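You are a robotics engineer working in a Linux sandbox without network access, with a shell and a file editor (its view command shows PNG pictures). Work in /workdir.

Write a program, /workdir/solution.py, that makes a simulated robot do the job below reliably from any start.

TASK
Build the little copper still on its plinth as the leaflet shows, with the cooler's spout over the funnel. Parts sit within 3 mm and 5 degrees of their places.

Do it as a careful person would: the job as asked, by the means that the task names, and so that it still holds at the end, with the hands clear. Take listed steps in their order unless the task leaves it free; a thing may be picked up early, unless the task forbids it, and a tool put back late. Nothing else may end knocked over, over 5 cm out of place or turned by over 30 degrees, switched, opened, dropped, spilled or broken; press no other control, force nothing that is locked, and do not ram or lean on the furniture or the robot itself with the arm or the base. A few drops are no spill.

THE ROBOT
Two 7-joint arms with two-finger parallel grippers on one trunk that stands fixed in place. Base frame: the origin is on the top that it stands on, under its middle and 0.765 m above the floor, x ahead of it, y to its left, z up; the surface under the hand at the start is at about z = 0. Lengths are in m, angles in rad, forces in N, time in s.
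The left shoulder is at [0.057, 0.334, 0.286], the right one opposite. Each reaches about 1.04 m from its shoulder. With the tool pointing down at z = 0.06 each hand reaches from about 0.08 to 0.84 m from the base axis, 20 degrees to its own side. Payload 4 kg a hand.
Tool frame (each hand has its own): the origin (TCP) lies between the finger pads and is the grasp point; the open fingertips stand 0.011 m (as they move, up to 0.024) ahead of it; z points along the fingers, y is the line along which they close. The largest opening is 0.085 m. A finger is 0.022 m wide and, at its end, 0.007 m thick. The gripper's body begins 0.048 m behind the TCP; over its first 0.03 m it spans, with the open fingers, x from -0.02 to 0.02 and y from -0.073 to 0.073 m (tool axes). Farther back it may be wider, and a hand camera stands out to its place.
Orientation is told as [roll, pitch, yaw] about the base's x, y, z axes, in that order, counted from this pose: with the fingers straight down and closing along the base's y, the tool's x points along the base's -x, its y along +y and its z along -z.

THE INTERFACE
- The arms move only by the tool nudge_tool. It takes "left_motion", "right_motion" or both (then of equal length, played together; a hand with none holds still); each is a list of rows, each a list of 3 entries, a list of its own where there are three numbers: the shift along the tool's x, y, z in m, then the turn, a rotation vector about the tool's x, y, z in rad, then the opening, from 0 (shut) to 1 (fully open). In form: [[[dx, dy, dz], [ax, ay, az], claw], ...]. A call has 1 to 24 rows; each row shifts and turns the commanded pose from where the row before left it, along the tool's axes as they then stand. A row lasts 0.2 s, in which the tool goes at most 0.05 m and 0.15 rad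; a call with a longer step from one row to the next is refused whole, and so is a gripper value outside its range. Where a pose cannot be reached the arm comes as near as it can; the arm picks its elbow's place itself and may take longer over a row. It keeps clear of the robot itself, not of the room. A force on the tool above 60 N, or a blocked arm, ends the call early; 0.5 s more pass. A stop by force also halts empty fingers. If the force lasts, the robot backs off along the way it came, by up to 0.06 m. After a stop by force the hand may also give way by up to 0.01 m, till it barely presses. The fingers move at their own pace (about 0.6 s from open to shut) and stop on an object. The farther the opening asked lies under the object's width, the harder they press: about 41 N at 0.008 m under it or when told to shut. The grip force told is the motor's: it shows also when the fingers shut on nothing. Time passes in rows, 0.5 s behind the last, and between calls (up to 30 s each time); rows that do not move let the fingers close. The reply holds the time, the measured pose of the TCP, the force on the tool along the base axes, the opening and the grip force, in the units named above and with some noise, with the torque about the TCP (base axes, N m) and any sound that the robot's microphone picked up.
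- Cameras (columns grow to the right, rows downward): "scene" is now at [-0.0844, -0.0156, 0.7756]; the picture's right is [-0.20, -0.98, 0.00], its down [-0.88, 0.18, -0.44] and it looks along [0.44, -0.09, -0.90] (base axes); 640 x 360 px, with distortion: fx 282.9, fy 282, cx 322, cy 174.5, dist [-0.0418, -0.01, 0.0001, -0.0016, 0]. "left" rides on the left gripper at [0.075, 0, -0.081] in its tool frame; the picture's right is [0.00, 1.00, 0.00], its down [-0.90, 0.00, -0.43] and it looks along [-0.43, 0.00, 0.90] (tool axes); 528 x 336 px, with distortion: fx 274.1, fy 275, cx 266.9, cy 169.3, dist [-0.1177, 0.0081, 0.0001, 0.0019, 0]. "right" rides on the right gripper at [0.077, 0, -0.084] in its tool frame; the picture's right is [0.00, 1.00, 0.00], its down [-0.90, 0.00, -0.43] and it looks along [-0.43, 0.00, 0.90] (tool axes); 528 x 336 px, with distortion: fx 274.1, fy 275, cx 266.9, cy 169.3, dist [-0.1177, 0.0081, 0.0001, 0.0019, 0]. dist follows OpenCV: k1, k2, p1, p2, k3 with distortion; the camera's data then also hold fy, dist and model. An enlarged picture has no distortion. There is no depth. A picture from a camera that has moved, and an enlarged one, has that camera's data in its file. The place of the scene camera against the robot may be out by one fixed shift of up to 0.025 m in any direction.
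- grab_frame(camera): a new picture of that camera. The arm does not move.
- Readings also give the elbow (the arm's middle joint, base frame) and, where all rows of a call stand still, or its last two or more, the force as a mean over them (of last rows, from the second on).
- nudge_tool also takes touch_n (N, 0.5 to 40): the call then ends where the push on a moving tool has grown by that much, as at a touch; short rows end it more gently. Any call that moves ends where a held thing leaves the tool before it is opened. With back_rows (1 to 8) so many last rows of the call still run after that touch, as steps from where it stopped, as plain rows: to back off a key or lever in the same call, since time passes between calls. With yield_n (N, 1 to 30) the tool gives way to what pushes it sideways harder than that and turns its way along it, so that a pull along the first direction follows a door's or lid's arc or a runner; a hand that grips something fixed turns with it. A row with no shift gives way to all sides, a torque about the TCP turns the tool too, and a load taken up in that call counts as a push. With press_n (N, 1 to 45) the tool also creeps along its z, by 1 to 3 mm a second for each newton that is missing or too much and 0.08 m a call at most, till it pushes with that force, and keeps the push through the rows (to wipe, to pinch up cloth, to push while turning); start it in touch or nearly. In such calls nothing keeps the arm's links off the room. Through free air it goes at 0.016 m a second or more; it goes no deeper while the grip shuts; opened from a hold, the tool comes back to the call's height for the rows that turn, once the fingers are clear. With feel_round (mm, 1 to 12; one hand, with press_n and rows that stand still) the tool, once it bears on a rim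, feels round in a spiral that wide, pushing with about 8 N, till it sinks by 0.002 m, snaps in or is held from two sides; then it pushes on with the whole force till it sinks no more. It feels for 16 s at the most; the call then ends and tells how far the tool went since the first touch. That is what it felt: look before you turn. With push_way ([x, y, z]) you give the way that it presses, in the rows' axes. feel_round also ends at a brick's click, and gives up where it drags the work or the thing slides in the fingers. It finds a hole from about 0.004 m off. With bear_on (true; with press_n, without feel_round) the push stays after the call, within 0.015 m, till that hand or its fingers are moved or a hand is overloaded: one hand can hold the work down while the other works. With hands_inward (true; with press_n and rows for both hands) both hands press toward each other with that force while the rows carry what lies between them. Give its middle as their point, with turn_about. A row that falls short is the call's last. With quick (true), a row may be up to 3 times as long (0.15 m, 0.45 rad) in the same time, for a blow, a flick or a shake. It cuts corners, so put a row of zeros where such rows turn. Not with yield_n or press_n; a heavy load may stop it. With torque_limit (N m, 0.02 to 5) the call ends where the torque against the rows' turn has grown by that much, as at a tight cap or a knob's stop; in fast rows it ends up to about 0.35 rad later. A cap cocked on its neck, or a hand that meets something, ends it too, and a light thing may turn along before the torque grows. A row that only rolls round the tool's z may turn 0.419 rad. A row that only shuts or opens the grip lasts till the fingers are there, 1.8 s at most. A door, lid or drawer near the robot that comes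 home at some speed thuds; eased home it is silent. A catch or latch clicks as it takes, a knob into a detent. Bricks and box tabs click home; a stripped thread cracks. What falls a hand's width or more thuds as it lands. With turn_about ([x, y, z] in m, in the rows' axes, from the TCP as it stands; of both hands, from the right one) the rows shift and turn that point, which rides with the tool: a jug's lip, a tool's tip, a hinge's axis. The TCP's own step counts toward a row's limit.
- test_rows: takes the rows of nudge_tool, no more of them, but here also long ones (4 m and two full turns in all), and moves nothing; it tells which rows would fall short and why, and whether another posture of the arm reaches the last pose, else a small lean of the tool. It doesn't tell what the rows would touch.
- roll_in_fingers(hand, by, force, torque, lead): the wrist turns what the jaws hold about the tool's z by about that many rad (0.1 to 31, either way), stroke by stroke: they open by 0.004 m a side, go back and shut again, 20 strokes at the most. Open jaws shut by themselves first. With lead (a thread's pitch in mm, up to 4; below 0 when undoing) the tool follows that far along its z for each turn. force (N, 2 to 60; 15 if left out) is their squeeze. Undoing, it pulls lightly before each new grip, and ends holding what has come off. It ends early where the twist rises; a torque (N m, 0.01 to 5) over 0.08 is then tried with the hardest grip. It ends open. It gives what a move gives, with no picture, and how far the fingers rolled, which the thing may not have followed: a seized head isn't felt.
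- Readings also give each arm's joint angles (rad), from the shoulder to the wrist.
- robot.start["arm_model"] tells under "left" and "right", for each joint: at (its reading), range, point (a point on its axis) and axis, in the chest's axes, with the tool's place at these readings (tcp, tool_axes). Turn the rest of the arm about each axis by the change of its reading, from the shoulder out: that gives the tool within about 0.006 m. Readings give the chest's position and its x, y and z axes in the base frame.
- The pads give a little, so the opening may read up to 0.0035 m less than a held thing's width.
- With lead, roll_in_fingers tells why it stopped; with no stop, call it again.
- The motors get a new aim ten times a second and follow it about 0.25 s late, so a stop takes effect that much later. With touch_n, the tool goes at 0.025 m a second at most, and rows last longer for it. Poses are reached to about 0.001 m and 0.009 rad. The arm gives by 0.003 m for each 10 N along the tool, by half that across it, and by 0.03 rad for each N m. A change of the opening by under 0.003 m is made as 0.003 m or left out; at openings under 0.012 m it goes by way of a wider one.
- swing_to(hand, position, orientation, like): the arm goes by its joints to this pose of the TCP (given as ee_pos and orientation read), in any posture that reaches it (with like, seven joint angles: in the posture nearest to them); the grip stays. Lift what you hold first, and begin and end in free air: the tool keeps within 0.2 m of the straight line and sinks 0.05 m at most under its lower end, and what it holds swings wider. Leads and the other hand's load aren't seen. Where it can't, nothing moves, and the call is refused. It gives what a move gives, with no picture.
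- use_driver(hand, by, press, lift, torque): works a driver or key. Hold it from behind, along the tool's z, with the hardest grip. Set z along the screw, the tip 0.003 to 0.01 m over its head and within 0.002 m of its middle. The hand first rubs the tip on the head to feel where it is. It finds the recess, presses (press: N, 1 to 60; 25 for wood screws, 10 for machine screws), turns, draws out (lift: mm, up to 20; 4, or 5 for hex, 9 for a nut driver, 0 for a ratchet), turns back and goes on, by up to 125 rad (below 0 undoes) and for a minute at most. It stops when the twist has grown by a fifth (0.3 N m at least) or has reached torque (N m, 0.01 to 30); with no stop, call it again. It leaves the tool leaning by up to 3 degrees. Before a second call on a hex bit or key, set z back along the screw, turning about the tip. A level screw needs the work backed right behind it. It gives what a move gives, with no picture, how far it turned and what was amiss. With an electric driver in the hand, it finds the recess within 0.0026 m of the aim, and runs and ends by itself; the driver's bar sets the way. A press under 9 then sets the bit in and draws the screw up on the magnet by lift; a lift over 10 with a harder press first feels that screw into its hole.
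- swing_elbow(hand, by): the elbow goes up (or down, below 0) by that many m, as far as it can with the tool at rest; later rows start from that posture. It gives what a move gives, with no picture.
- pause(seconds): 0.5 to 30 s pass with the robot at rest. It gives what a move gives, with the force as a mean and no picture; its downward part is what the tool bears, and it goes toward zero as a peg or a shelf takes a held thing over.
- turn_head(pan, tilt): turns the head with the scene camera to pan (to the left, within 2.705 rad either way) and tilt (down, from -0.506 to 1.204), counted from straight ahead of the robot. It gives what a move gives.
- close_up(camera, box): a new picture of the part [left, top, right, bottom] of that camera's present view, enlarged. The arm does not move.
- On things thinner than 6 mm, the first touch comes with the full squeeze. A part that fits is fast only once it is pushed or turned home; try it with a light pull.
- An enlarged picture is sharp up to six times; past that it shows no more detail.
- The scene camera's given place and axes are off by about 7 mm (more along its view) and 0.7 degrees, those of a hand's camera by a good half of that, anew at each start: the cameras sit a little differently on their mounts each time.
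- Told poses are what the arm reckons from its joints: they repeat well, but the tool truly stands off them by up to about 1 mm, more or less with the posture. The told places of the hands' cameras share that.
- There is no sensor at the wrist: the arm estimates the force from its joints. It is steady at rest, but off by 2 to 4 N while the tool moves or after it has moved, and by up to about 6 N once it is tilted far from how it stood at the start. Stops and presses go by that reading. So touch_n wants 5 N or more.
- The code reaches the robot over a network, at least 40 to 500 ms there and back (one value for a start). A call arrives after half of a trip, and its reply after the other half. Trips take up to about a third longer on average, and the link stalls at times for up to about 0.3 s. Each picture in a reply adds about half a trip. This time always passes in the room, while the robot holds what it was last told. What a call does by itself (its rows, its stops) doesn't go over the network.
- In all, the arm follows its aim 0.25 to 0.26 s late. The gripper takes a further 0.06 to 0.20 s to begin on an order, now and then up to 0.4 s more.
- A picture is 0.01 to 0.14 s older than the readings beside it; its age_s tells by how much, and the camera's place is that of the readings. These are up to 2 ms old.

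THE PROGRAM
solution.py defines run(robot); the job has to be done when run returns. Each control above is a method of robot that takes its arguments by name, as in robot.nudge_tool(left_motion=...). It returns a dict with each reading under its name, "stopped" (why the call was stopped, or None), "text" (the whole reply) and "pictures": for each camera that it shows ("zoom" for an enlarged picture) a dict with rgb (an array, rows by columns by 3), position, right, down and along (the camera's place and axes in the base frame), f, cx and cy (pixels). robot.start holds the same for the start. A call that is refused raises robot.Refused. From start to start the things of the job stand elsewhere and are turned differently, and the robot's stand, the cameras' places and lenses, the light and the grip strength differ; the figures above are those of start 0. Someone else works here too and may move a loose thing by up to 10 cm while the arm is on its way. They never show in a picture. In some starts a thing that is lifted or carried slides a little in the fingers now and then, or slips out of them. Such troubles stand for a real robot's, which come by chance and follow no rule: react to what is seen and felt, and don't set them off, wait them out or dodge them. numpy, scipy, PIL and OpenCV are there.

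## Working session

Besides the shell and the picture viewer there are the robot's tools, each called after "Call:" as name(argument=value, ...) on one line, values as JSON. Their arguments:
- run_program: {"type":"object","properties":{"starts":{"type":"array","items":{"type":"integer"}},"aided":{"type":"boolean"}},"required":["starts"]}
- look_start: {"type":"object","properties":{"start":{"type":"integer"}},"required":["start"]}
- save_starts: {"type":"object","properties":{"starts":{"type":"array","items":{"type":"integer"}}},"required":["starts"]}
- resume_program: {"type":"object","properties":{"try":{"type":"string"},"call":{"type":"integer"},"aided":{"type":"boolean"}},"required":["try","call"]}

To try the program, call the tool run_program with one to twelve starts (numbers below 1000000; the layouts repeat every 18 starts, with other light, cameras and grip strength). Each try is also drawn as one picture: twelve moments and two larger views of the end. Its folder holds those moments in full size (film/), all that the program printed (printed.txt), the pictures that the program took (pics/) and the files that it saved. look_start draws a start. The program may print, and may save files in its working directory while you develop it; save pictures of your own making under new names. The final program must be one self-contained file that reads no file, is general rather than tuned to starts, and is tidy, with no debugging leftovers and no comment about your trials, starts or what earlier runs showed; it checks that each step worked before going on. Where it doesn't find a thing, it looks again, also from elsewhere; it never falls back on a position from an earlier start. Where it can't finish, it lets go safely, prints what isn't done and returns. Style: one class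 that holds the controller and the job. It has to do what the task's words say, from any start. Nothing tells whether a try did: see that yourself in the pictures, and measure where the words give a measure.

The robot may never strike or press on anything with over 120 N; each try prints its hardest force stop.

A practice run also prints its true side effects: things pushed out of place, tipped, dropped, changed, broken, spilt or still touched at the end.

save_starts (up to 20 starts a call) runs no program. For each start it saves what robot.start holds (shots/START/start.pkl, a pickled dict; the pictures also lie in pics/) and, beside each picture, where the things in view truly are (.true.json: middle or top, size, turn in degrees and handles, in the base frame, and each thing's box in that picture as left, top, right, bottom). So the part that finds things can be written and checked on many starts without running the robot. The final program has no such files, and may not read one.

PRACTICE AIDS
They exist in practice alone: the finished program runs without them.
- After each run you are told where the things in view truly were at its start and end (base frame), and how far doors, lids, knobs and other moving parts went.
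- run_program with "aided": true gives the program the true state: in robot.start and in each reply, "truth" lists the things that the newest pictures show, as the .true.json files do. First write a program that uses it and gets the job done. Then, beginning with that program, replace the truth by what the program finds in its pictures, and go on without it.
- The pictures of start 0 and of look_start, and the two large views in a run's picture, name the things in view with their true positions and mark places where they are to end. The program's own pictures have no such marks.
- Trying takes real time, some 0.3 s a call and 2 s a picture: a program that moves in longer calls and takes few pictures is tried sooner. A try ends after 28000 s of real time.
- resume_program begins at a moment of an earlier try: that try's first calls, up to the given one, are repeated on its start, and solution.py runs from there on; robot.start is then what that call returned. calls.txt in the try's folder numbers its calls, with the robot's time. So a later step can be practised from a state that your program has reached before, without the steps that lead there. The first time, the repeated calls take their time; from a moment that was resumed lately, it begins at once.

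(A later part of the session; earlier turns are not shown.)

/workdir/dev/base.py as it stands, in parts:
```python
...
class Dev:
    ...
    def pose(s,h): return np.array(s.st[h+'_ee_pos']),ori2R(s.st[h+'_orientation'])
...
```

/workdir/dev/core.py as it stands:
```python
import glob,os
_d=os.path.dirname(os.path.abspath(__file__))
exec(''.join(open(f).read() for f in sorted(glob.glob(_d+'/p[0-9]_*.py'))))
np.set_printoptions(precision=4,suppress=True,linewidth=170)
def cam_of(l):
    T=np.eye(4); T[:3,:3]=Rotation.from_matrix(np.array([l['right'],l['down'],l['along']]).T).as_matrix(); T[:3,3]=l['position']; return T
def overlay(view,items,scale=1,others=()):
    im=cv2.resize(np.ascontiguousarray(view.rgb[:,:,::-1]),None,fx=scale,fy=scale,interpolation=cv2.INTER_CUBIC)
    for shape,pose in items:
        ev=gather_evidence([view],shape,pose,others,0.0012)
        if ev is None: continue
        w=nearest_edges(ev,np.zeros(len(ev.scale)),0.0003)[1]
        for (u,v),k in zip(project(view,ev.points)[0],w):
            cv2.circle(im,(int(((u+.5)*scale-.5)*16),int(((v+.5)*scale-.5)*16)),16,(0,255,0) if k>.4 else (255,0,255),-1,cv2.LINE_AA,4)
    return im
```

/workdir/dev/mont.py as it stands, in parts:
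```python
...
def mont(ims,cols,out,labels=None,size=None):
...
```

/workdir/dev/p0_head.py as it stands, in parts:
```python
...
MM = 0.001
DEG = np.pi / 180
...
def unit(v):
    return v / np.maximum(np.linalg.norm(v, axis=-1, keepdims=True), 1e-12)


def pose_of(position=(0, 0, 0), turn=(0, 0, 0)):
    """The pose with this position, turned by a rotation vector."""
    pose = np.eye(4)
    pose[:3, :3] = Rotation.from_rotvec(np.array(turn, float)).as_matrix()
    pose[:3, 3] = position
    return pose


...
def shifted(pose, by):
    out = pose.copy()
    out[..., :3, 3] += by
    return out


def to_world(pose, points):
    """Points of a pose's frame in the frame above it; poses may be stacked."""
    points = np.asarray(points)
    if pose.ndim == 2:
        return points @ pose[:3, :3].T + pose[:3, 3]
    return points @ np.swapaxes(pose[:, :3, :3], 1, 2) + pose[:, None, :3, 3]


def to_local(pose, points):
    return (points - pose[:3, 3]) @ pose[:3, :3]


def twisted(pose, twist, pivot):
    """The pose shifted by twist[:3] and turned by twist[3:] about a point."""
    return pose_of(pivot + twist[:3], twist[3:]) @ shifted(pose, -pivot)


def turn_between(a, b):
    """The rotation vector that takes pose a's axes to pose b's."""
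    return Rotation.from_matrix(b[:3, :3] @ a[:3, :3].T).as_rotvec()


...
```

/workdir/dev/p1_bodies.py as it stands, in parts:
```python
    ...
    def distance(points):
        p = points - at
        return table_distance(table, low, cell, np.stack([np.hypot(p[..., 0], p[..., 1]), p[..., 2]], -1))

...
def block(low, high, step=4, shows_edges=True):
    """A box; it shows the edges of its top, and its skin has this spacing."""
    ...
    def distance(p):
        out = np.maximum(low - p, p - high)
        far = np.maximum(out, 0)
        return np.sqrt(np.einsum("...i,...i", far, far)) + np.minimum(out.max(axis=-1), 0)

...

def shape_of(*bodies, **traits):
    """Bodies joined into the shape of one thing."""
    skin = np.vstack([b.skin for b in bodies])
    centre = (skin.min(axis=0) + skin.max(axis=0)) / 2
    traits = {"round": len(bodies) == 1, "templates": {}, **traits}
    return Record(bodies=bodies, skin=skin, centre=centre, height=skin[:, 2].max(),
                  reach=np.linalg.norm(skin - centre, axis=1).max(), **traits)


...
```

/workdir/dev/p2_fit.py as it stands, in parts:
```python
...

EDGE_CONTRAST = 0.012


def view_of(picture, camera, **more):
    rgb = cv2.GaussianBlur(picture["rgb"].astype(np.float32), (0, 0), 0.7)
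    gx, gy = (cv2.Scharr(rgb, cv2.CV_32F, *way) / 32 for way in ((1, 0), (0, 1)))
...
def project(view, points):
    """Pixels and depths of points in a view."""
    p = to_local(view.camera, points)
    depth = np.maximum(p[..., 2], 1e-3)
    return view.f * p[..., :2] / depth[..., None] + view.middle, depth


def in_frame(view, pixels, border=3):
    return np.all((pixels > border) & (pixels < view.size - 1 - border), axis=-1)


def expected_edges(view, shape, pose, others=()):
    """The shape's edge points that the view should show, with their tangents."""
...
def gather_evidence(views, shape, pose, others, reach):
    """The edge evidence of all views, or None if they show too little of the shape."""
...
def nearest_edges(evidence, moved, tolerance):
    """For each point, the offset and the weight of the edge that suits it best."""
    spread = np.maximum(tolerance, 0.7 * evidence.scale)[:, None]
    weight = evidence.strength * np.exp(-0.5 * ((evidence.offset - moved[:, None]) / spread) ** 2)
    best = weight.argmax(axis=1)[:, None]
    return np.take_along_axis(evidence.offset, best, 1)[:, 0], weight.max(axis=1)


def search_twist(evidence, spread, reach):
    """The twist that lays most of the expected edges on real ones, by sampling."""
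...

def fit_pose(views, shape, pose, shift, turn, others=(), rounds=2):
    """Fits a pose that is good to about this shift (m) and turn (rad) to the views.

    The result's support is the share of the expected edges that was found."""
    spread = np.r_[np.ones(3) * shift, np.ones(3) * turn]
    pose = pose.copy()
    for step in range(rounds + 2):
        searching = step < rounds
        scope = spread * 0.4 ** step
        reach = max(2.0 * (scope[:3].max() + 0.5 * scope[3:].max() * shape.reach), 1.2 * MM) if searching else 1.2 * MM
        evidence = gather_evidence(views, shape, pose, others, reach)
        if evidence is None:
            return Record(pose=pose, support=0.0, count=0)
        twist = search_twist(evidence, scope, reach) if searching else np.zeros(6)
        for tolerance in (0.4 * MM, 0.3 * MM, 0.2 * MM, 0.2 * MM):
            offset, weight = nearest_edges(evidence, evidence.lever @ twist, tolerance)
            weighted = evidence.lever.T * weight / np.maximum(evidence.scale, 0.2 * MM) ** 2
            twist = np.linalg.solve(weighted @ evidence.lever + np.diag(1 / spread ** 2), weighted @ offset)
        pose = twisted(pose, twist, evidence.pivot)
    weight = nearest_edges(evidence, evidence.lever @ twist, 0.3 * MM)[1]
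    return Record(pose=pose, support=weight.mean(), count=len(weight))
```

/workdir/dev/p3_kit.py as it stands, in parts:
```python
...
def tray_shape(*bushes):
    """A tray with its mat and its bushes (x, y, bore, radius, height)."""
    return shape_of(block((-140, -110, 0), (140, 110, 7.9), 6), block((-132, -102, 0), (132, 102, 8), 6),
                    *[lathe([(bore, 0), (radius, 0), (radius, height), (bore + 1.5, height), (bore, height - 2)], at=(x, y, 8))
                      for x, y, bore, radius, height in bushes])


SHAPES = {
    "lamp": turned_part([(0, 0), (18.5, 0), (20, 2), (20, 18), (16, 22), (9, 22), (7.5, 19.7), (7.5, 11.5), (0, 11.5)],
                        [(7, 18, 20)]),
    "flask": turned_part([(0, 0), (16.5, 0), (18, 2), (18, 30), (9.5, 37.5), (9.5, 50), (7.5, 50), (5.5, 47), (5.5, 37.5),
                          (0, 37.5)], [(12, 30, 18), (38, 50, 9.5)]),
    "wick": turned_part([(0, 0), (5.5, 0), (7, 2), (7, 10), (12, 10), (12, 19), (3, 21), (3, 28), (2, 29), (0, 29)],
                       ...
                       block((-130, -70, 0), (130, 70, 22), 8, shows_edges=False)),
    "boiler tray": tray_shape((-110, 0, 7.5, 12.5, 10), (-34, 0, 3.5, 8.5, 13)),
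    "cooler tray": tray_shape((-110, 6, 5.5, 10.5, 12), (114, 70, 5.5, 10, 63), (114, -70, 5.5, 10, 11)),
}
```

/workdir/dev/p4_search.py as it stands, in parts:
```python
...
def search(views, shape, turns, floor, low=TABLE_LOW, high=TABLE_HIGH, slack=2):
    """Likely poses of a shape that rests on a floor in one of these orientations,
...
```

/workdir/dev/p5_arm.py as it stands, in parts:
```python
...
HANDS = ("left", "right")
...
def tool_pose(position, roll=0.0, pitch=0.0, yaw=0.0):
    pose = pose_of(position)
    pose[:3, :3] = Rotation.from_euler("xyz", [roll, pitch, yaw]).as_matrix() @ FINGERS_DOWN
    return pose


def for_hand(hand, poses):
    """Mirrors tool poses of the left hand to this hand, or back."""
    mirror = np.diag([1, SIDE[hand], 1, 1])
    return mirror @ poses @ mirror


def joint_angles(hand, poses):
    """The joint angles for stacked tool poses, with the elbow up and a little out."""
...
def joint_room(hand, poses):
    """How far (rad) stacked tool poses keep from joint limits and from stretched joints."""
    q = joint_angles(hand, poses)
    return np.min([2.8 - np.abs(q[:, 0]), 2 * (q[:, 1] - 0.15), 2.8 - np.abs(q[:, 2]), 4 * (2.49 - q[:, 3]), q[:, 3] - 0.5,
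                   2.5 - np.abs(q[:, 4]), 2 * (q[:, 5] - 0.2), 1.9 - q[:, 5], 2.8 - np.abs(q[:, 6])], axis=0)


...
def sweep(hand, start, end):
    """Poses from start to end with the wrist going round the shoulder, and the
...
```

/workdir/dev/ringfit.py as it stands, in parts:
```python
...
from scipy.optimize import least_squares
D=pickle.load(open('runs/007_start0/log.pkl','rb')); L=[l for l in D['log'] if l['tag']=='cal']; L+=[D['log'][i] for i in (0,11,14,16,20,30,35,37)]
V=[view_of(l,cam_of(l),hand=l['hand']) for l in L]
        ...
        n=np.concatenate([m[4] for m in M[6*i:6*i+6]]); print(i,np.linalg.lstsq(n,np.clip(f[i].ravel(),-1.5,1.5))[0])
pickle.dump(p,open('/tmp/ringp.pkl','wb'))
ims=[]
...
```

View /tmp/a.png

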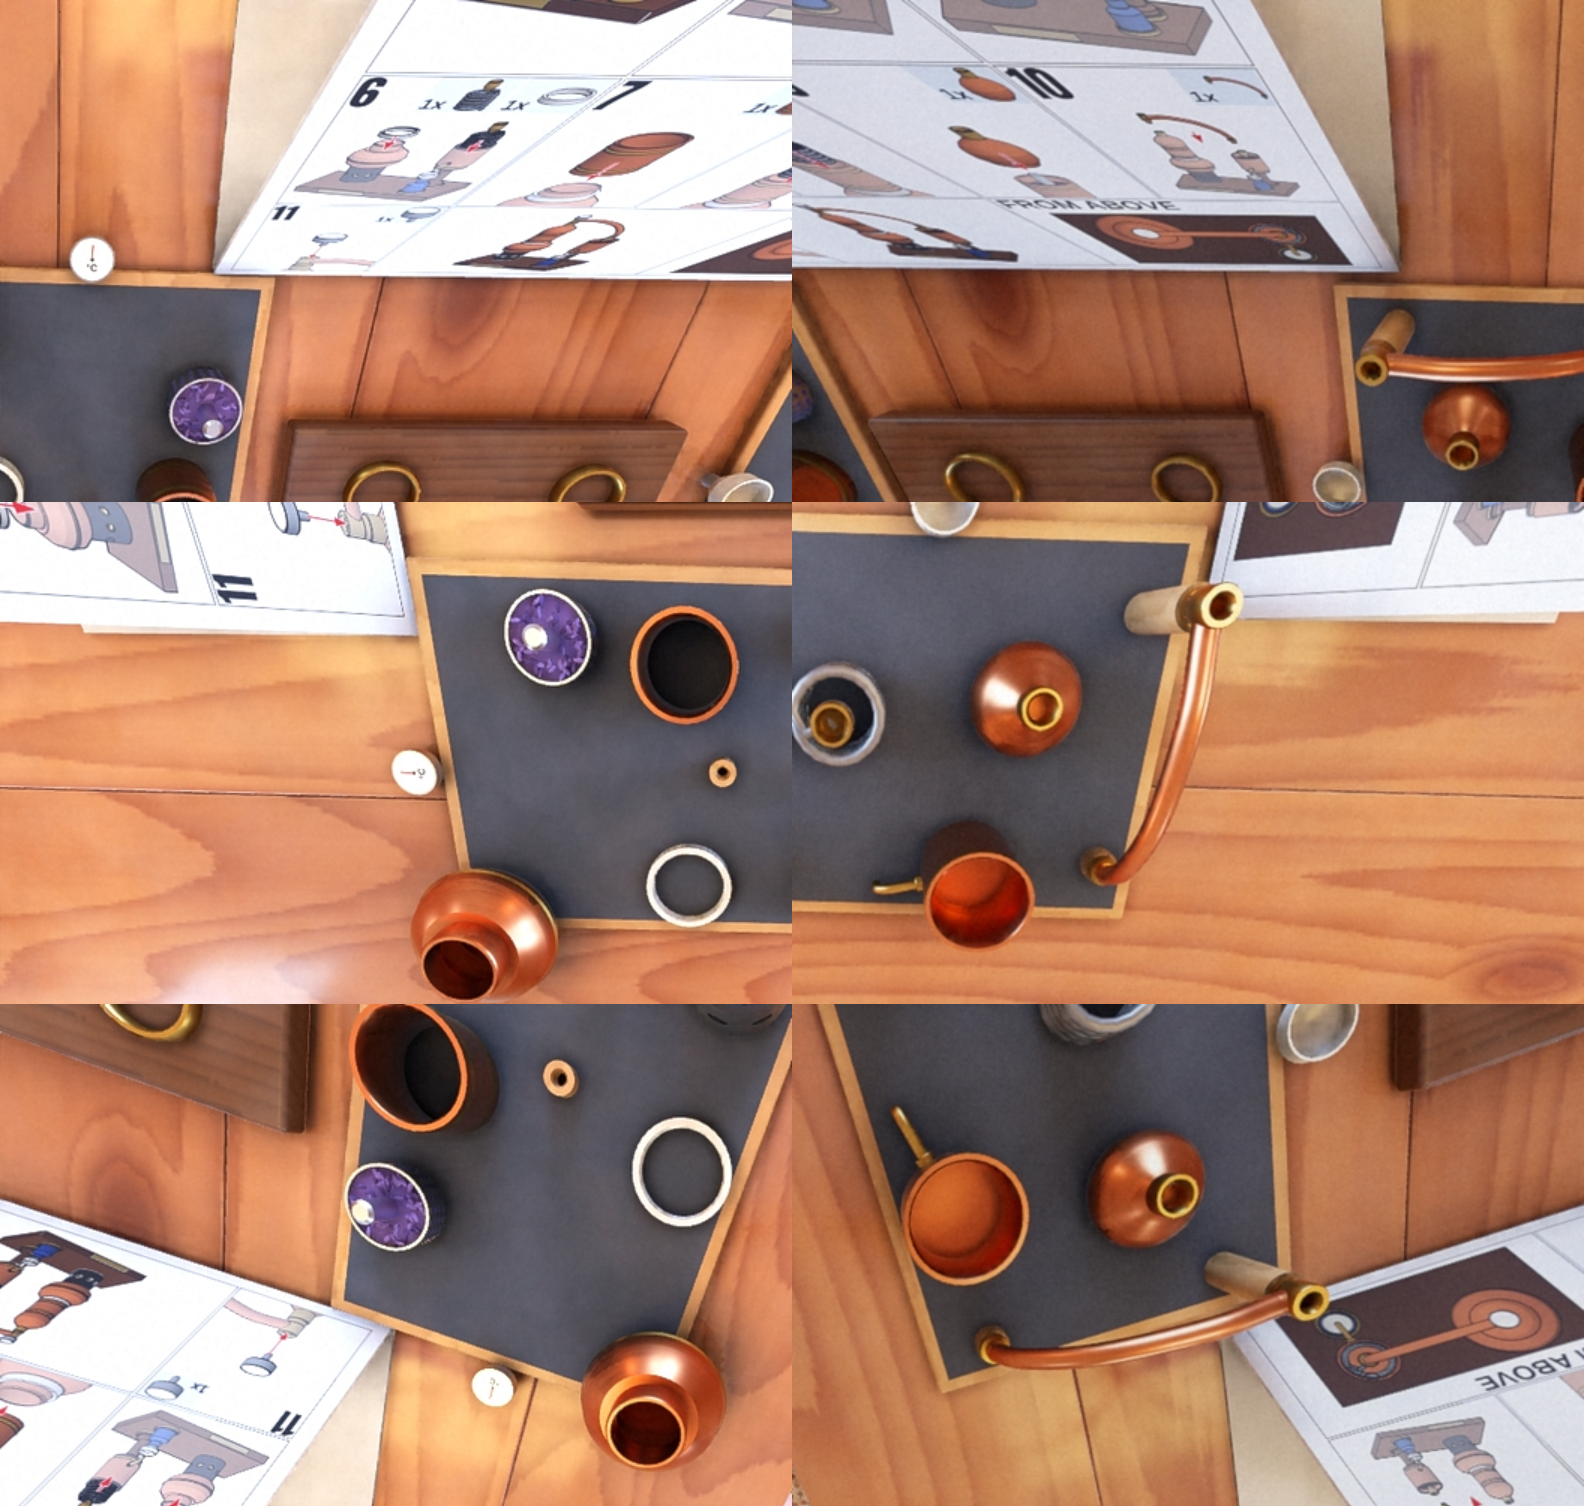

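```bash
cd /workdir && python3 - <<'E'
s=open('dev/p1_bodies.py').read()
s=s.replace('''def shape_of(''','''def placed(body, pose):
    """A body put at a pose in its thing's frame."""
    def edges(eye):
        points, tangents = body.edges(to_local(pose, eye))
        return to_world(pose, points), tangents @ pose[:3, :3].T

    return Record(distance=lambda points: body.distance(to_local(pose, points)), edges=edges, skin=to_world(pose, body.skin))


def shape_of(''')
open('dev/p1_bodies.py','w').write(s)
s=open('dev/p3_kit.py').read()
s=s.replace('''(114, -70, 5.5, 10, 11)),
''','''(114, -70, 5.5, 10, 11)),
    "leaflet": shape_of(placed(block((0, -210, -4), (320, 210, 0), 10), pose_of((0, 0, 3 * MM), (0, -55 * DEG, 0))),
                        block((5, -210, 0), (190, 210, 4), 30, shows_edges=False)),
''')
open('dev/p3_kit.py','w').write(s)
E
cat > /tmp/v.py <<'E'
import sys; sys.path.insert(0,'dev')
from core import *; from mont import mont; import pickle,time
D=pickle.load(open('runs/007_start0/log.pkl','rb')); L=D['log']; p=pickle.load(open('/tmp/ringp.pkl','rb'))
def V(i):
    l=L[i]; h=HANDS.index(l['hand']); return view_of(l,cam_of(l)@pose_of(p[6*h:6*h+3],p[6*h+3:6*h+6]))
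VS={i:V(i) for i,l in enumerate(L) if l['tag']!='cal'}
out={}
for n,P in (('leaflet',pose_of((.449,-.002,0))),('boiler tray',pose_of((.31,.281,0))),('cooler tray',pose_of((.3,-.278,0)))):
    t0=time.time(); r=fit_pose(list(VS.values()),SHAPES[n],P,.004,.02,rounds=3); out[n]=r.pose
    print(n,r.support,r.pose[:3,3],turn_between(np.eye(4),r.pose)/DEG,time.time()-t0)
    for b in SHAPES[n].bodies[2:]:
        sh=shape_of(b); q=fit_pose(list(VS.values()),sh,r.pose,.003,.0001,rounds=3); print('   ',q.support,to_local(r.pose,to_world(q.pose,sh.centre))*1000,sh.centre*1000)
mont([overlay(VS[i],[(SHAPES[n],out[n]) for n in out],1.5) for i in (7,26,9,33,17,28)],2,'/tmp/a.png')
E
python3 /tmp/v.py
```

```text
leaflet 0.6130566419769409 [ 0.4482 -0.0023  0.0008] [ 0.0422 -0.1157 -0.1076] 1.2678687572479248
boiler tray 0.5072601464721893 [ 0.3097  0.2825 -0.0022] [-0.2796 -0.0366 -1.1127] 3.759617328643799
    0.4928352004509881 [-110.2223   -3.9826   12.2566] [-110.    0.   13.]
    0.5607620453382343 [-34.6925  -2.0488  13.6347] [-34.    0.   14.5]
cooler tray 0.5161251254094945 [ 0.2989 -0.2779 -0.0019] [ 0.172  0.192 -1.205] 6.6362152099609375
    0.48606078701371125 [-110.8892    5.8972   12.2412] [-110.    6.   14.]
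    0.5067380407638569 [114.6894  70.1616  39.823 ] [114.   70.   39.5]
    0.35281573078316186 [115.0163 -70.1158  15.6127] [114.  -70.   13.5]
```

View /tmp/a.png

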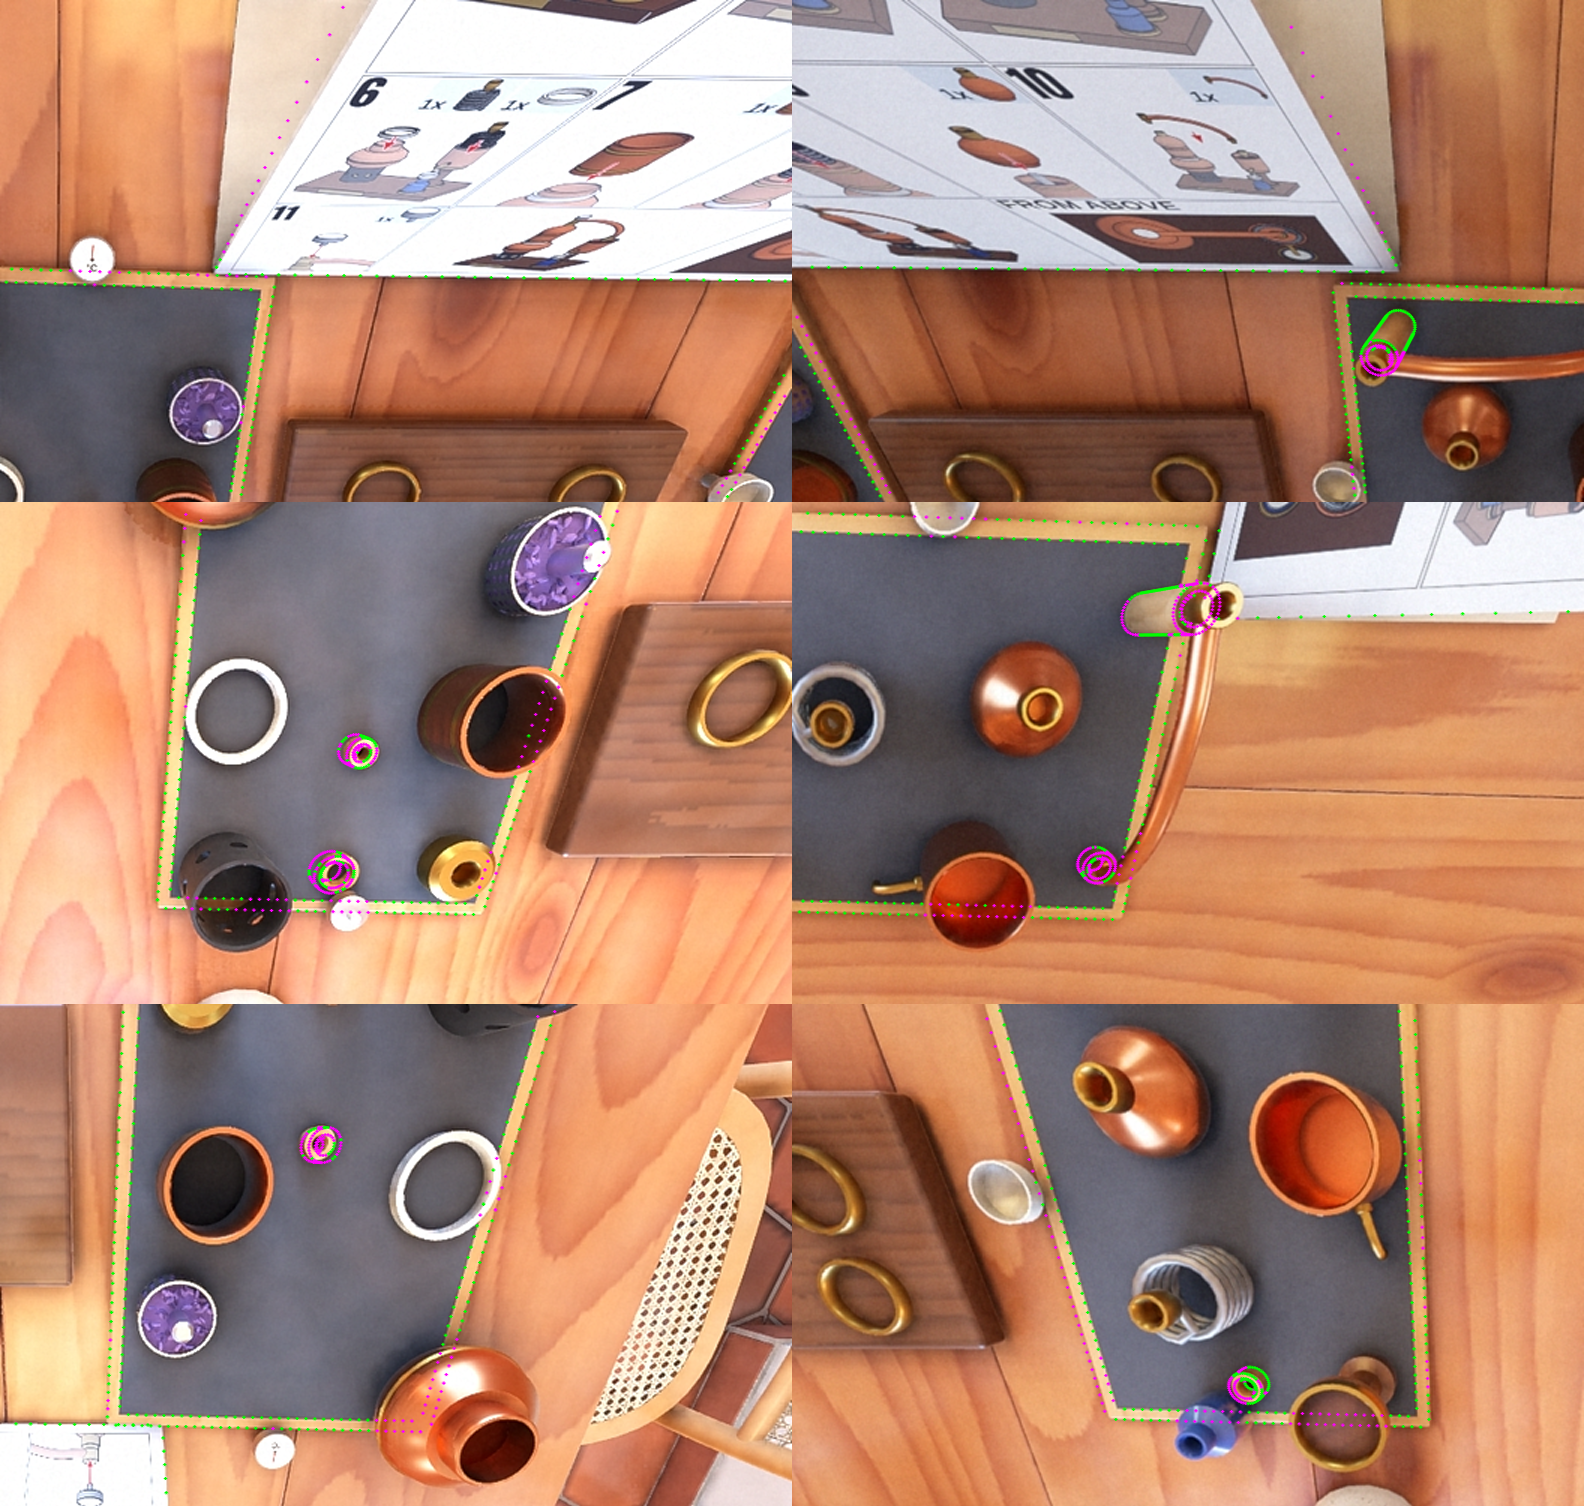

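```bash
cd /workdir && python3 - <<'E'
s=open('dev/p2_fit.py').read()
s=s[:s.index('def fit_pose(')]+'''def fit_pose(views, shape, pose, shift, turn, others=(), rounds=2):
    """Fits a pose that is good to about this shift (m) and turn (rad) to the views.

    The result's support is the share of the expected edges that was found."""
    spread = np.r_[np.ones(3) * shift, np.ones(3) * turn]
    prior, done = np.diag(1 / spread ** 2), np.zeros(6)
    for step in range(rounds + 2):
        searching = step < rounds
        scope = spread * 0.4 ** step
        reach = max(searching * (2 * scope[:3].max() + scope[3:].max() * shape.reach), 1.2 * MM)
        evidence = gather_evidence(views, shape, pose, others, reach)
        if evidence is None:
            return Record(pose=pose, support=0.0, count=0)
        twist = search_twist(evidence, scope, reach) if searching else np.zeros(6)
        for tolerance in (0.4 * MM, 0.3 * MM, 0.2 * MM, 0.2 * MM):
            offset, weight = nearest_edges(evidence, evidence.lever @ twist, tolerance)
            weighted = evidence.lever.T * weight / (POINTS_ALIKE * np.maximum(evidence.scale, 0.3 * MM) ** 2)
            information = weighted @ evidence.lever
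            twist = np.linalg.solve(information + prior, weighted @ offset - prior @ done)
        pose, done = twisted(pose, twist, evidence.pivot), done + twist
    weight = nearest_edges(evidence, evidence.lever @ twist, 0.3 * MM)[1]
    return Record(pose=pose, support=weight.mean(), count=len(weight), covariance=np.linalg.inv(information + prior))


def calibrate(views, shape, pose):
    """Finds how far each camera sits off its told mount, from the views of a shape
    that stands level on the table. Turns the views' cameras to suit, and gives
    the corrections and the shape's pose."""
    corrections = {view.hand: np.eye(4) for view in views}
    hands = list(corrections)
    prior = np.diag(np.r_[0.02, 0.02, 0.2 * MM, 0.001, 0.001, 0.1, MOUNT_SPREAD * len(hands)] ** -2.0)
    done = np.zeros(len(prior))
    for shift, turn, rounds in ((6 * MM, 0.02, 3), (2 * MM, 0.01, 1)):
        pivot, terms = to_world(pose, shape.centre), []
        for view in views:
            fit = fit_pose([view], shape, pose, shift, turn, rounds=rounds)
            if fit.support > 0.45 and fit.count > 300:
                axes, eye, first = view.camera[:3, :3], view.camera[:3, 3], 6 + 6 * hands.index(view.hand)
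                slope = np.eye(6, len(prior))
                slope[:, first:first + 6] = -np.block([[axes, np.cross(axes.T, pivot - eye).T], [0 * axes, axes]])
                gap = np.r_[to_world(fit.pose, shape.centre) - pivot, turn_between(pose, fit.pose)]
                terms.append((slope, gap, np.linalg.inv(fit.covariance + np.diag(np.square(ARM_SPREAD)))))
        trust = np.ones(len(terms))
        for _ in range(6):
            step = np.linalg.solve(prior + sum(t * a.T @ w @ a for t, (a, b, w) in zip(trust, terms)),
                                   sum(t * a.T @ w @ b for t, (a, b, w) in zip(trust, terms)) - prior @ done)
            trust = [1 / (1 + (a @ step - b) @ w @ (a @ step - b) / 12) for a, b, w in terms]
        pose, done = twisted(pose, step[:6], pivot), done + step
        for hand, twist in zip(hands, step[6:].reshape(-1, 2, 3)):
            corrections[hand] = corrections[hand] @ pose_of(*twist)
            for view in views:
                view.camera = view.camera @ pose_of(*twist * (view.hand == hand))
    return corrections, pose, sum(trust)
'''
s=s.replace('''EDGE_CONTRAST = 0.012
''','''EDGE_CONTRAST = 0.012
POINTS_ALIKE = 8
MOUNT_SPREAD = [4 * MM, 4 * MM, 8 * MM, 0.007, 0.007, 0.007]
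ARM_SPREAD = [0.4 * MM] * 3 + [0.001] * 3
''')
open('dev/p2_fit.py','w').write(s)
E
cat > /tmp/v.py <<'E'
import sys; sys.path.insert(0,'dev')
from core import *; from mont import mont; import pickle,time
D=pickle.load(open('runs/007_start0/log.pkl','rb')); L=D['log']
VS=[view_of(l,cam_of(l),hand=l['hand']) for l in L]
t0=time.time()
c,P,tr=calibrate(VS,SHAPES['plinth'],pose_of((.285,.017,0),(0,0,-1.56)))
print(time.time()-t0,tr,P[:3,3],turn_between(np.eye(4),P)/DEG)
for h in c: print(c[h][:3,3]*1000,turn_between(np.eye(4),c[h])*1000)
pickle.dump(c,open('/tmp/cal0.pkl','wb'))
VS=[v for v,l in zip(VS,L) if l['tag']=='survey']
for lean in (56,58,60,62,64):
    sh=shape_of(placed(block((0, -210, -4), (305, 210, 0), 10), pose_of((0, 0, 3 * MM), (0, -lean * DEG, 0))))
    r=fit_pose(VS,sh,pose_of((.449,-.002,0)),.002,.003); print(lean,r.support,r.pose[:3,3])
for n,P,bs in (('boiler tray',pose_of((.31,.281,0),(0,0,-.02)),[(-110,-3,7.5,11,10),(-34,-3,3.5,7,13)]),('cooler tray',pose_of((.3,-.278,0),(0,0,-.02)),[(-110,6,5.5,9,12)])):
    r=fit_pose(VS,tray_shape(),P,.003,.01); print(n,r.support,r.pose[:3,3],turn_between(np.eye(4),r.pose)/DEG)
    for x,y,b,R,H in bs:
      for dr in (-1,0,1,2):
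        sh=shape_of(tray_shape((x,y,b,R+dr,H)).bodies[2]); q=fit_pose(VS,sh,r.pose,.002,.0001); print('   ',R+dr,'%.2f'%q.support,to_local(r.pose,to_world(q.pose,sh.centre))*1000-sh.centre*1000)
E
python3 /tmp/v.py
```

```text
14.119671106338501 18.436722297399452 [ 0.2837  0.0175 -0.0001] [ -0.0432  -0.0369 -89.6059]
[  1.1023  -2.3437 -13.9133] [ 1.443  1.801 -4.589]
[ 0.1105  0.1497 -2.2651] [-2.4654  0.8838 -9.0738]
56 0.7436634962910268 [ 0.4481 -0.0025  0.0022]
58 0.7791724853335812 [ 0.4481 -0.0025  0.0022]
60 0.8360616286261942 [ 0.4482 -0.0027  0.0017]
62 0.705649231822416 [ 0.4481 -0.0025  0.0019]
64 0.7012626767102839 [ 0.4481 -0.0027  0.002 ]
boiler tray 0.6793759700144464 [ 0.3099  0.2825 -0.0009] [-0.2249  0.0798 -1.1669]
    10 0.39 [-2.2057 -1.5368 -0.8402]
    11 0.44 [ 0.3652 -0.7829  0.8644]
    12 0.56 [-0.0596 -1.0405 -0.5138]
    13 0.42 [-0.8823 -0.9858 -0.8109]
    6 0.38 [ 1.3839  1.3199 -0.8574]
    7 0.41 [-1.8423  1.1327 -0.3246]
    8 0.66 [-0.8733  0.8474 -1.1569]
    9 0.40 [ 0.2376  0.8384 -1.3766]
cooler tray 0.6603073230208841 [ 0.2986 -0.278  -0.0006] [ 0.1716  0.0623 -1.2024]
    8 0.36 [ 2.0045 -1.0193 -1.0195]
    9 0.40 [0.5284 0.1615 0.4029]
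    10 0.56 [-0.1472  0.2764 -0.7965]
    11 0.42 [-1.1956  0.3635 -1.1251]
```

```bash
cd /workdir && python3 - <<'E'
s=open('dev/p3_kit.py').read()
s=s.replace("tray_shape((-110, 0, 7.5, 12.5, 10), (-34, 0, 3.5, 8.5, 13))","tray_shape((-110, -4, 7.5, 12, 10), (-35, -2, 3.5, 8, 13))")
s=s.replace("tray_shape((-110, 6, 5.5, 10.5, 12), (114, 70, 5.5, 10, 63), (114, -70, 5.5, 10, 11))","tray_shape((-110, 6, 5.5, 10, 12), (115, 70, 5.5, 10, 63), (115, -70, 5.5, 10, 11))")
s=s.replace("(320, 210, 0), 10), pose_of((0, 0, 3 * MM), (0, -55 * DEG, 0))","(302, 210, 0), 10), pose_of((0, 0, 4.5 * MM), (0, -60 * DEG, 0))")
open('dev/p3_kit.py','w').write(s)
E
cat > /tmp/v.py <<'E'
import sys; sys.path.insert(0,'dev')
from core import *; from mont import mont; import pickle,time
D=pickle.load(open('runs/007_start0/log.pkl','rb')); M=D['mount']['left']
def look(x,y,yaw,pitch,dist):
    T=tool_pose((0,0,0),pitch=pitch*DEG,yaw=yaw*DEG); return shifted(T,np.array([x,y,0.02])-to_world(T@M,unit(np.array([0,-.2,1]))*dist))
TOUR=[(.42,.36,15,0,.37),(.26,.31,10,8,.37),(.34,.06,-15,0,.35),(.30,.01,30,18,.24),(.30,.0,85,-12,.27),(.29,.33,90,0,.37),(.22,.36,165,0,.37),(.40,.24,180,0,.37),(.29,.02,175,0,.24),(.28,.17,235,10,.35)]
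HOME=tool_pose((0.33,0.42,0.34),yaw=90*DEG)
prev=HOME; views=[]; rows=0
for t in TOUR:
    T=look(*t); p=sweep('left',prev,T); rows+=len(p); print(t,T[:3,3],(T@M)[:3,3],len(p),'room %.2f %.2f'%(joint_room('left',p).min(),joint_room('left',p)[-1]),joint_angles('left',T[None])[0]); prev=T
    for h in HANDS: views.append(Record(camera=for_hand(h,T)@M,f=369.8,middle=np.array([270.8,249.5]),size=np.array([528,336]),blockers=[],hand=h))
print(rows,len(sweep('left',prev,HOME)))
X,Y=np.meshgrid(np.arange(.54,.08,-.04),np.arange(.52,-.02,-.04),indexing='ij'); P=np.stack([X,Y,0*X+.04],-1)
print(sum(in_frame(v,project(v,P)[0],20)*1 for v in views))
sh=SHAPES['plinth']
for pl in ((.28,0,-90),(.275,-.11,-90),(.275,.06,-90),(.304,0,71)):
    pose=pose_of((*pl[:2],0),(0,0,pl[2]*DEG)); pivot=to_world(pose,sh.centre)
    A=np.diag(np.r_[0.02, 0.02, 0.2 * MM, 0.001, 0.001, 0.1, MOUNT_SPREAD * 2] ** -2.0); n=[0,0]
    for v in views:
        pts,tan=expected_edges(v,sh,pose)
        if len(pts)<300: continue
        n[HANDS.index(v.hand)]+=1
        nr=unit(np.cross(tan,pts-v.camera[:3,3])); lev=np.c_[nr,np.cross(pts-pivot,nr)]; sc=project(v,pts)[1]/v.f
        I=(lev.T*.6/(8*sc**2))@lev; W=np.linalg.inv(np.linalg.inv(I+np.eye(6))+np.diag(np.square(ARM_SPREAD)))
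        axes, eye, first = v.camera[:3, :3], v.camera[:3, 3], 6 + 6 * HANDS.index(v.hand)
        slope = np.eye(6,18); slope[:, first:first + 6] = -np.block([[axes, np.cross(axes.T, pivot - eye).T], [0 * axes, axes]]); A+=slope.T@W@slope
    print(pl,n,np.sqrt(np.diag(np.linalg.inv(A))).round(5)*1000)
E
python3 /tmp/v.py
```

```text
(0.42, 0.36, 15, 0, 0.37) [0.4064 0.357  0.2981] [0.3332 0.3373 0.379 ] 10 room 0.33 0.33 [-1.1609  0.4008 -1.4914  1.7675  0.4091  1.3589  2.4652]
(0.26, 0.31, 10, 8, 0.37) [0.2845 0.3149 0.2973] [0.2216 0.3037 0.3879] 5 room 0.34 0.38 [-1.5156  0.3779 -1.9638  1.9732  0.2637  1.4389  2.4223]
(0.34, 0.06, -15, 0, 0.35) [0.3314 0.0629 0.2787] [0.2581 0.0824 0.3595] 9 room 0.41 0.58 [-0.1271  0.4451 -1.3024  1.7208  0.4428  1.3204  2.1385]
(0.3, 0.01, 30, 18, 0.24) [0.355  0.0422 0.1591] [0.3142 0.0186 0.2594] 7 room 0.63 0.87 [-0.0144  0.6749 -0.918   1.7514  0.2505  1.035   1.6765]
(0.3, 0.0, 85, -12, 0.27) [ 0.2971 -0.0274  0.1993] [ 0.2893 -0.118   0.2626] 9 room 0.50 0.50 [ 0.5278  0.6601 -0.908   1.5629  0.572   1.3987  0.1097]
(0.29, 0.33, 90, 0, 0.37) [0.2894 0.3161 0.2981] [0.2895 0.2403 0.379 ] 12 room 0.46 0.49 [-1.7164  0.3936 -2.2088  2.0402  0.3209  1.3551  0.9689]
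(0.22, 0.36, 165, 0, 0.37) [0.2333 0.3558 0.2981] [0.3066 0.3363 0.379 ] 10 room 0.28 0.28 [-2.2176  0.452  -2.5225  2.1365  0.2607  1.3879 -0.1406]
(0.4, 0.24, 180, 0, 0.37) [0.4139 0.2394 0.2981] [0.4897 0.2395 0.379 ] 7 room 0.43 0.53 [-0.7427  0.4154 -1.4004  1.7187  0.4183  1.3669 -0.732 ]
(0.29, 0.02, 175, 0, 0.24) [0.2724 0.0211 0.172 ] [0.348  0.0146 0.2528] 10 room 0.55 0.80 [ 0.1886  0.5476 -1.1255  1.9469  0.5835  1.0214 -1.4944]
(0.28, 0.17, 235, 10, 0.35) [0.2598 0.1402 0.2763] [0.2945 0.1899 0.3691] 8 room 0.32 0.32 [-0.4183  0.3874 -1.7682  1.9812  0.5114  1.4008 -2.4782]
87 20
[[ 0  2  2  2  1  1  1  1  1  1  0  0  0  0]
 [ 1  2  3  3  3  3  3  3  3  4  2  2  0  0]
 [ 1  2  3  3  3  3  3  4  3  4  3  4  4  4]
 [ 1  2  3  3  3  3  3  4  5  6  5  8  8  6]
 [ 2  3  4  4  4  4  4  6  5  6  6  8  9  9]
 [ 3  5  5  5  5  5  4  6  5  5  8 11 10 11]
 [ 3  5  5  5  5  5  5  6  5  6 10 10 10 12]
 [ 2  5  4  4  4  5  5  5  5  6  9 10 10 10]
 [ 2  3  3  3  4  4  4  4  3  4  6  8  7  8]
 [ 1  3  3  3  4  4  4  4  3  3  3  4  2  2]
 [ 1  3  3  3  3  4  4  3  2  2  2  1  1  1]
 [ 0  2  2  2  2  2  3  3  2  2  0  0  0  0]]
(0.28, 0, -90) [6, 7] [0.14 0.14 0.19 0.9  0.96 1.05 0.6  0.69 0.34 2.26 1.77 1.33 0.52 0.65 0.32 1.99 1.46 1.09]
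(0.275, -0.11, -90) [4, 9] [0.14 0.14 0.19 0.93 0.98 1.1  0.79 1.03 0.68 4.03 2.67 2.42 0.52 0.6  0.33 1.74 1.46 0.99]
(0.275, 0.06, -90) [7, 6] [0.14 0.14 0.19 0.89 0.95 1.07 0.53 0.61 0.32 1.84 1.5  1.1  0.52 0.67 0.36 2.15 1.5  1.21]
(0.304, 0, 71) [7, 6] [0.14 0.14 0.19 0.91 0.93 1.05 0.5  0.67 0.32 2.07 1.4  1.04 0.56 0.67 0.33 2.16 1.63 1.29]
```

```bash
cd /workdir && cat > /tmp/v.py <<'E'
import sys,re; sys.path.insert(0,'dev')
import core; from core import *; import pickle
S=pickle.load(open('shots/0/start.pkl','rb'))
for h in HANDS:
    m=S['arm_model'][h]; print([j['range'] for j in (m['joints'] if 'joints' in m else m.values()) if isinstance(j,dict)])
D=pickle.load(open('runs/007_start0/log.pkl','rb')); L=D['log']
poses=[]; 
for l in L[:20]:
    if not poses or np.abs(poses[-1]-l['tool']).max()>1e-6: poses.append(l['tool'])
dq=[np.array(re.search(r'dq \[(.*?)\]',x).group(1).split(),float) for x in open('runs/007_start0/printed.txt') if x.startswith('left')][1:14]
for T,d in zip(poses,dq):
    core.SWIVEL=32*DEG; q=joint_angles('left',T[None])[0]+d
    e=[]
    for sw in range(-10,50):
        core.SWIVEL=sw*DEG; e.append(np.abs(joint_angles('left',T[None])[0]-q)[[4,6]].sum())
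    print(T[:3,3],q,np.argmin(e)-10,'%.2f'%min(e))
E
python3 /tmp/v.py
```

```text
[]
[]
[0.2684 0.0507 0.3004] [-0.099  0.435 -1.449  1.737  0.447  1.367  1.539] 33 0.03
[0.2948 0.0122 0.1859] [ 0.122  0.766 -1.356  1.829  0.794  1.243  1.939] 48 0.03
[0.339  0.0496 0.1447] [-0.124  0.838 -1.173  1.806  0.522  1.045  1.424] 46 0.02
[ 0.2805 -0.0189  0.1928] [ 0.684  0.623 -0.689  1.567  0.478  1.367  0.169] 24 0.01
[0.2638 0.0291 0.1479] [ 0.6    0.396 -0.483  2.004  0.25   0.801 -0.707] 11 0.01
[ 0.2334 -0.0064  0.1971] [ 1.143  0.328 -0.201  1.894  0.379  1.009 -1.984] 4 0.01
[0.438  0.2807 0.2806] [ 0.089  0.208 -0.049  1.712  0.016  1.222 -0.148] 1 0.01
[0.2506 0.4402 0.28  ] [-0.253 -0.185  0.225  2.11   0.044  1.216  0.463] 4 0.01
[0.2302 0.1599 0.2798] [ 0.155 -0.134 -0.536  2.053 -0.072  1.203 -0.66 ] -7 0.01
[0.2796 0.3002 0.2801] [ 0.157 -0.175  0.023  2.105  0.005  1.211  1.431] 0 0.00
[0.2305 0.1198 0.2805] [ 0.579 -0.044 -0.286  1.99  -0.017  1.196  2.281] -1 0.01
[0.3599 0.1602 0.2804] [ 0.396  0.122 -0.131  1.819  0.017  1.194  2.608] 1 0.00
[0.3607 0.4    0.2804] [-0.047  0.031  0.188  1.918 -0.002  1.189  3.033] -1 0.01
```

```bash
cd /workdir && python3 -c "
import pickle
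S=pickle.load(open('shots/0/start.pkl','rb')); print(S['arm_model']['left']); print(S.keys())"
```

```text
{'at': [-0.65258, 0.48922, -1.20567, 1.52996, 0.45902, 1.4371, 2.56668], 'range': [[-3.05433, 3.05433], [-2.19911, 2.19911], [-3.05433, 3.05433], [0.03491, 2.53073], [-3.05433, 3.05433], [-2.04204, 2.04204], [-3.05433, 3.05433]], 'point': [[0.06, 0.33, -0.1283], [0.0567, 0.3343, 0.0], [0.1314, 0.3994, 0.1857], [0.2072, 0.4544, 0.3742], [0.3778, 0.3372, 0.3496], [0.4659, 0.28, 0.3357], [0.466, 0.2797, 0.1682]], 'axis': [[0.0, 0.0, -1.0], [-0.6073, 0.7945, 0.0], [0.3733, 0.2854, 0.8827], [0.4382, 0.7844, -0.4389], [0.8322, -0.5386, -0.1316], [0.5433, 0.8395, 0.0002], [0.0015, -0.0007, -1.0]], 'slides': [False, False, False, False, False, False, False], 'tcp': [0.4663, 0.2796, 0.0262], 'tool_axes': [[-1.0, -0.0005, -0.0015], [-0.0005, 1.0, -0.0007], [0.0015, -0.0007, -1.0]]}
dict_keys(['stopped', 'text', 'time', 'left_ee_pos', 'left_orientation', 'left_ft_force', 'left_torque', 'left_width', 'left_grip_force', 'left_joint angles', 'left_elbow', 'right_ee_pos', 'right_orientation', 'right_ft_force', 'right_torque', 'right_width', 'right_grip_force', 'right_joint angles', 'right_elbow', 'chest position', 'chest axes', 'head pan, tilt', 'pictures', 'arm_model'])
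```

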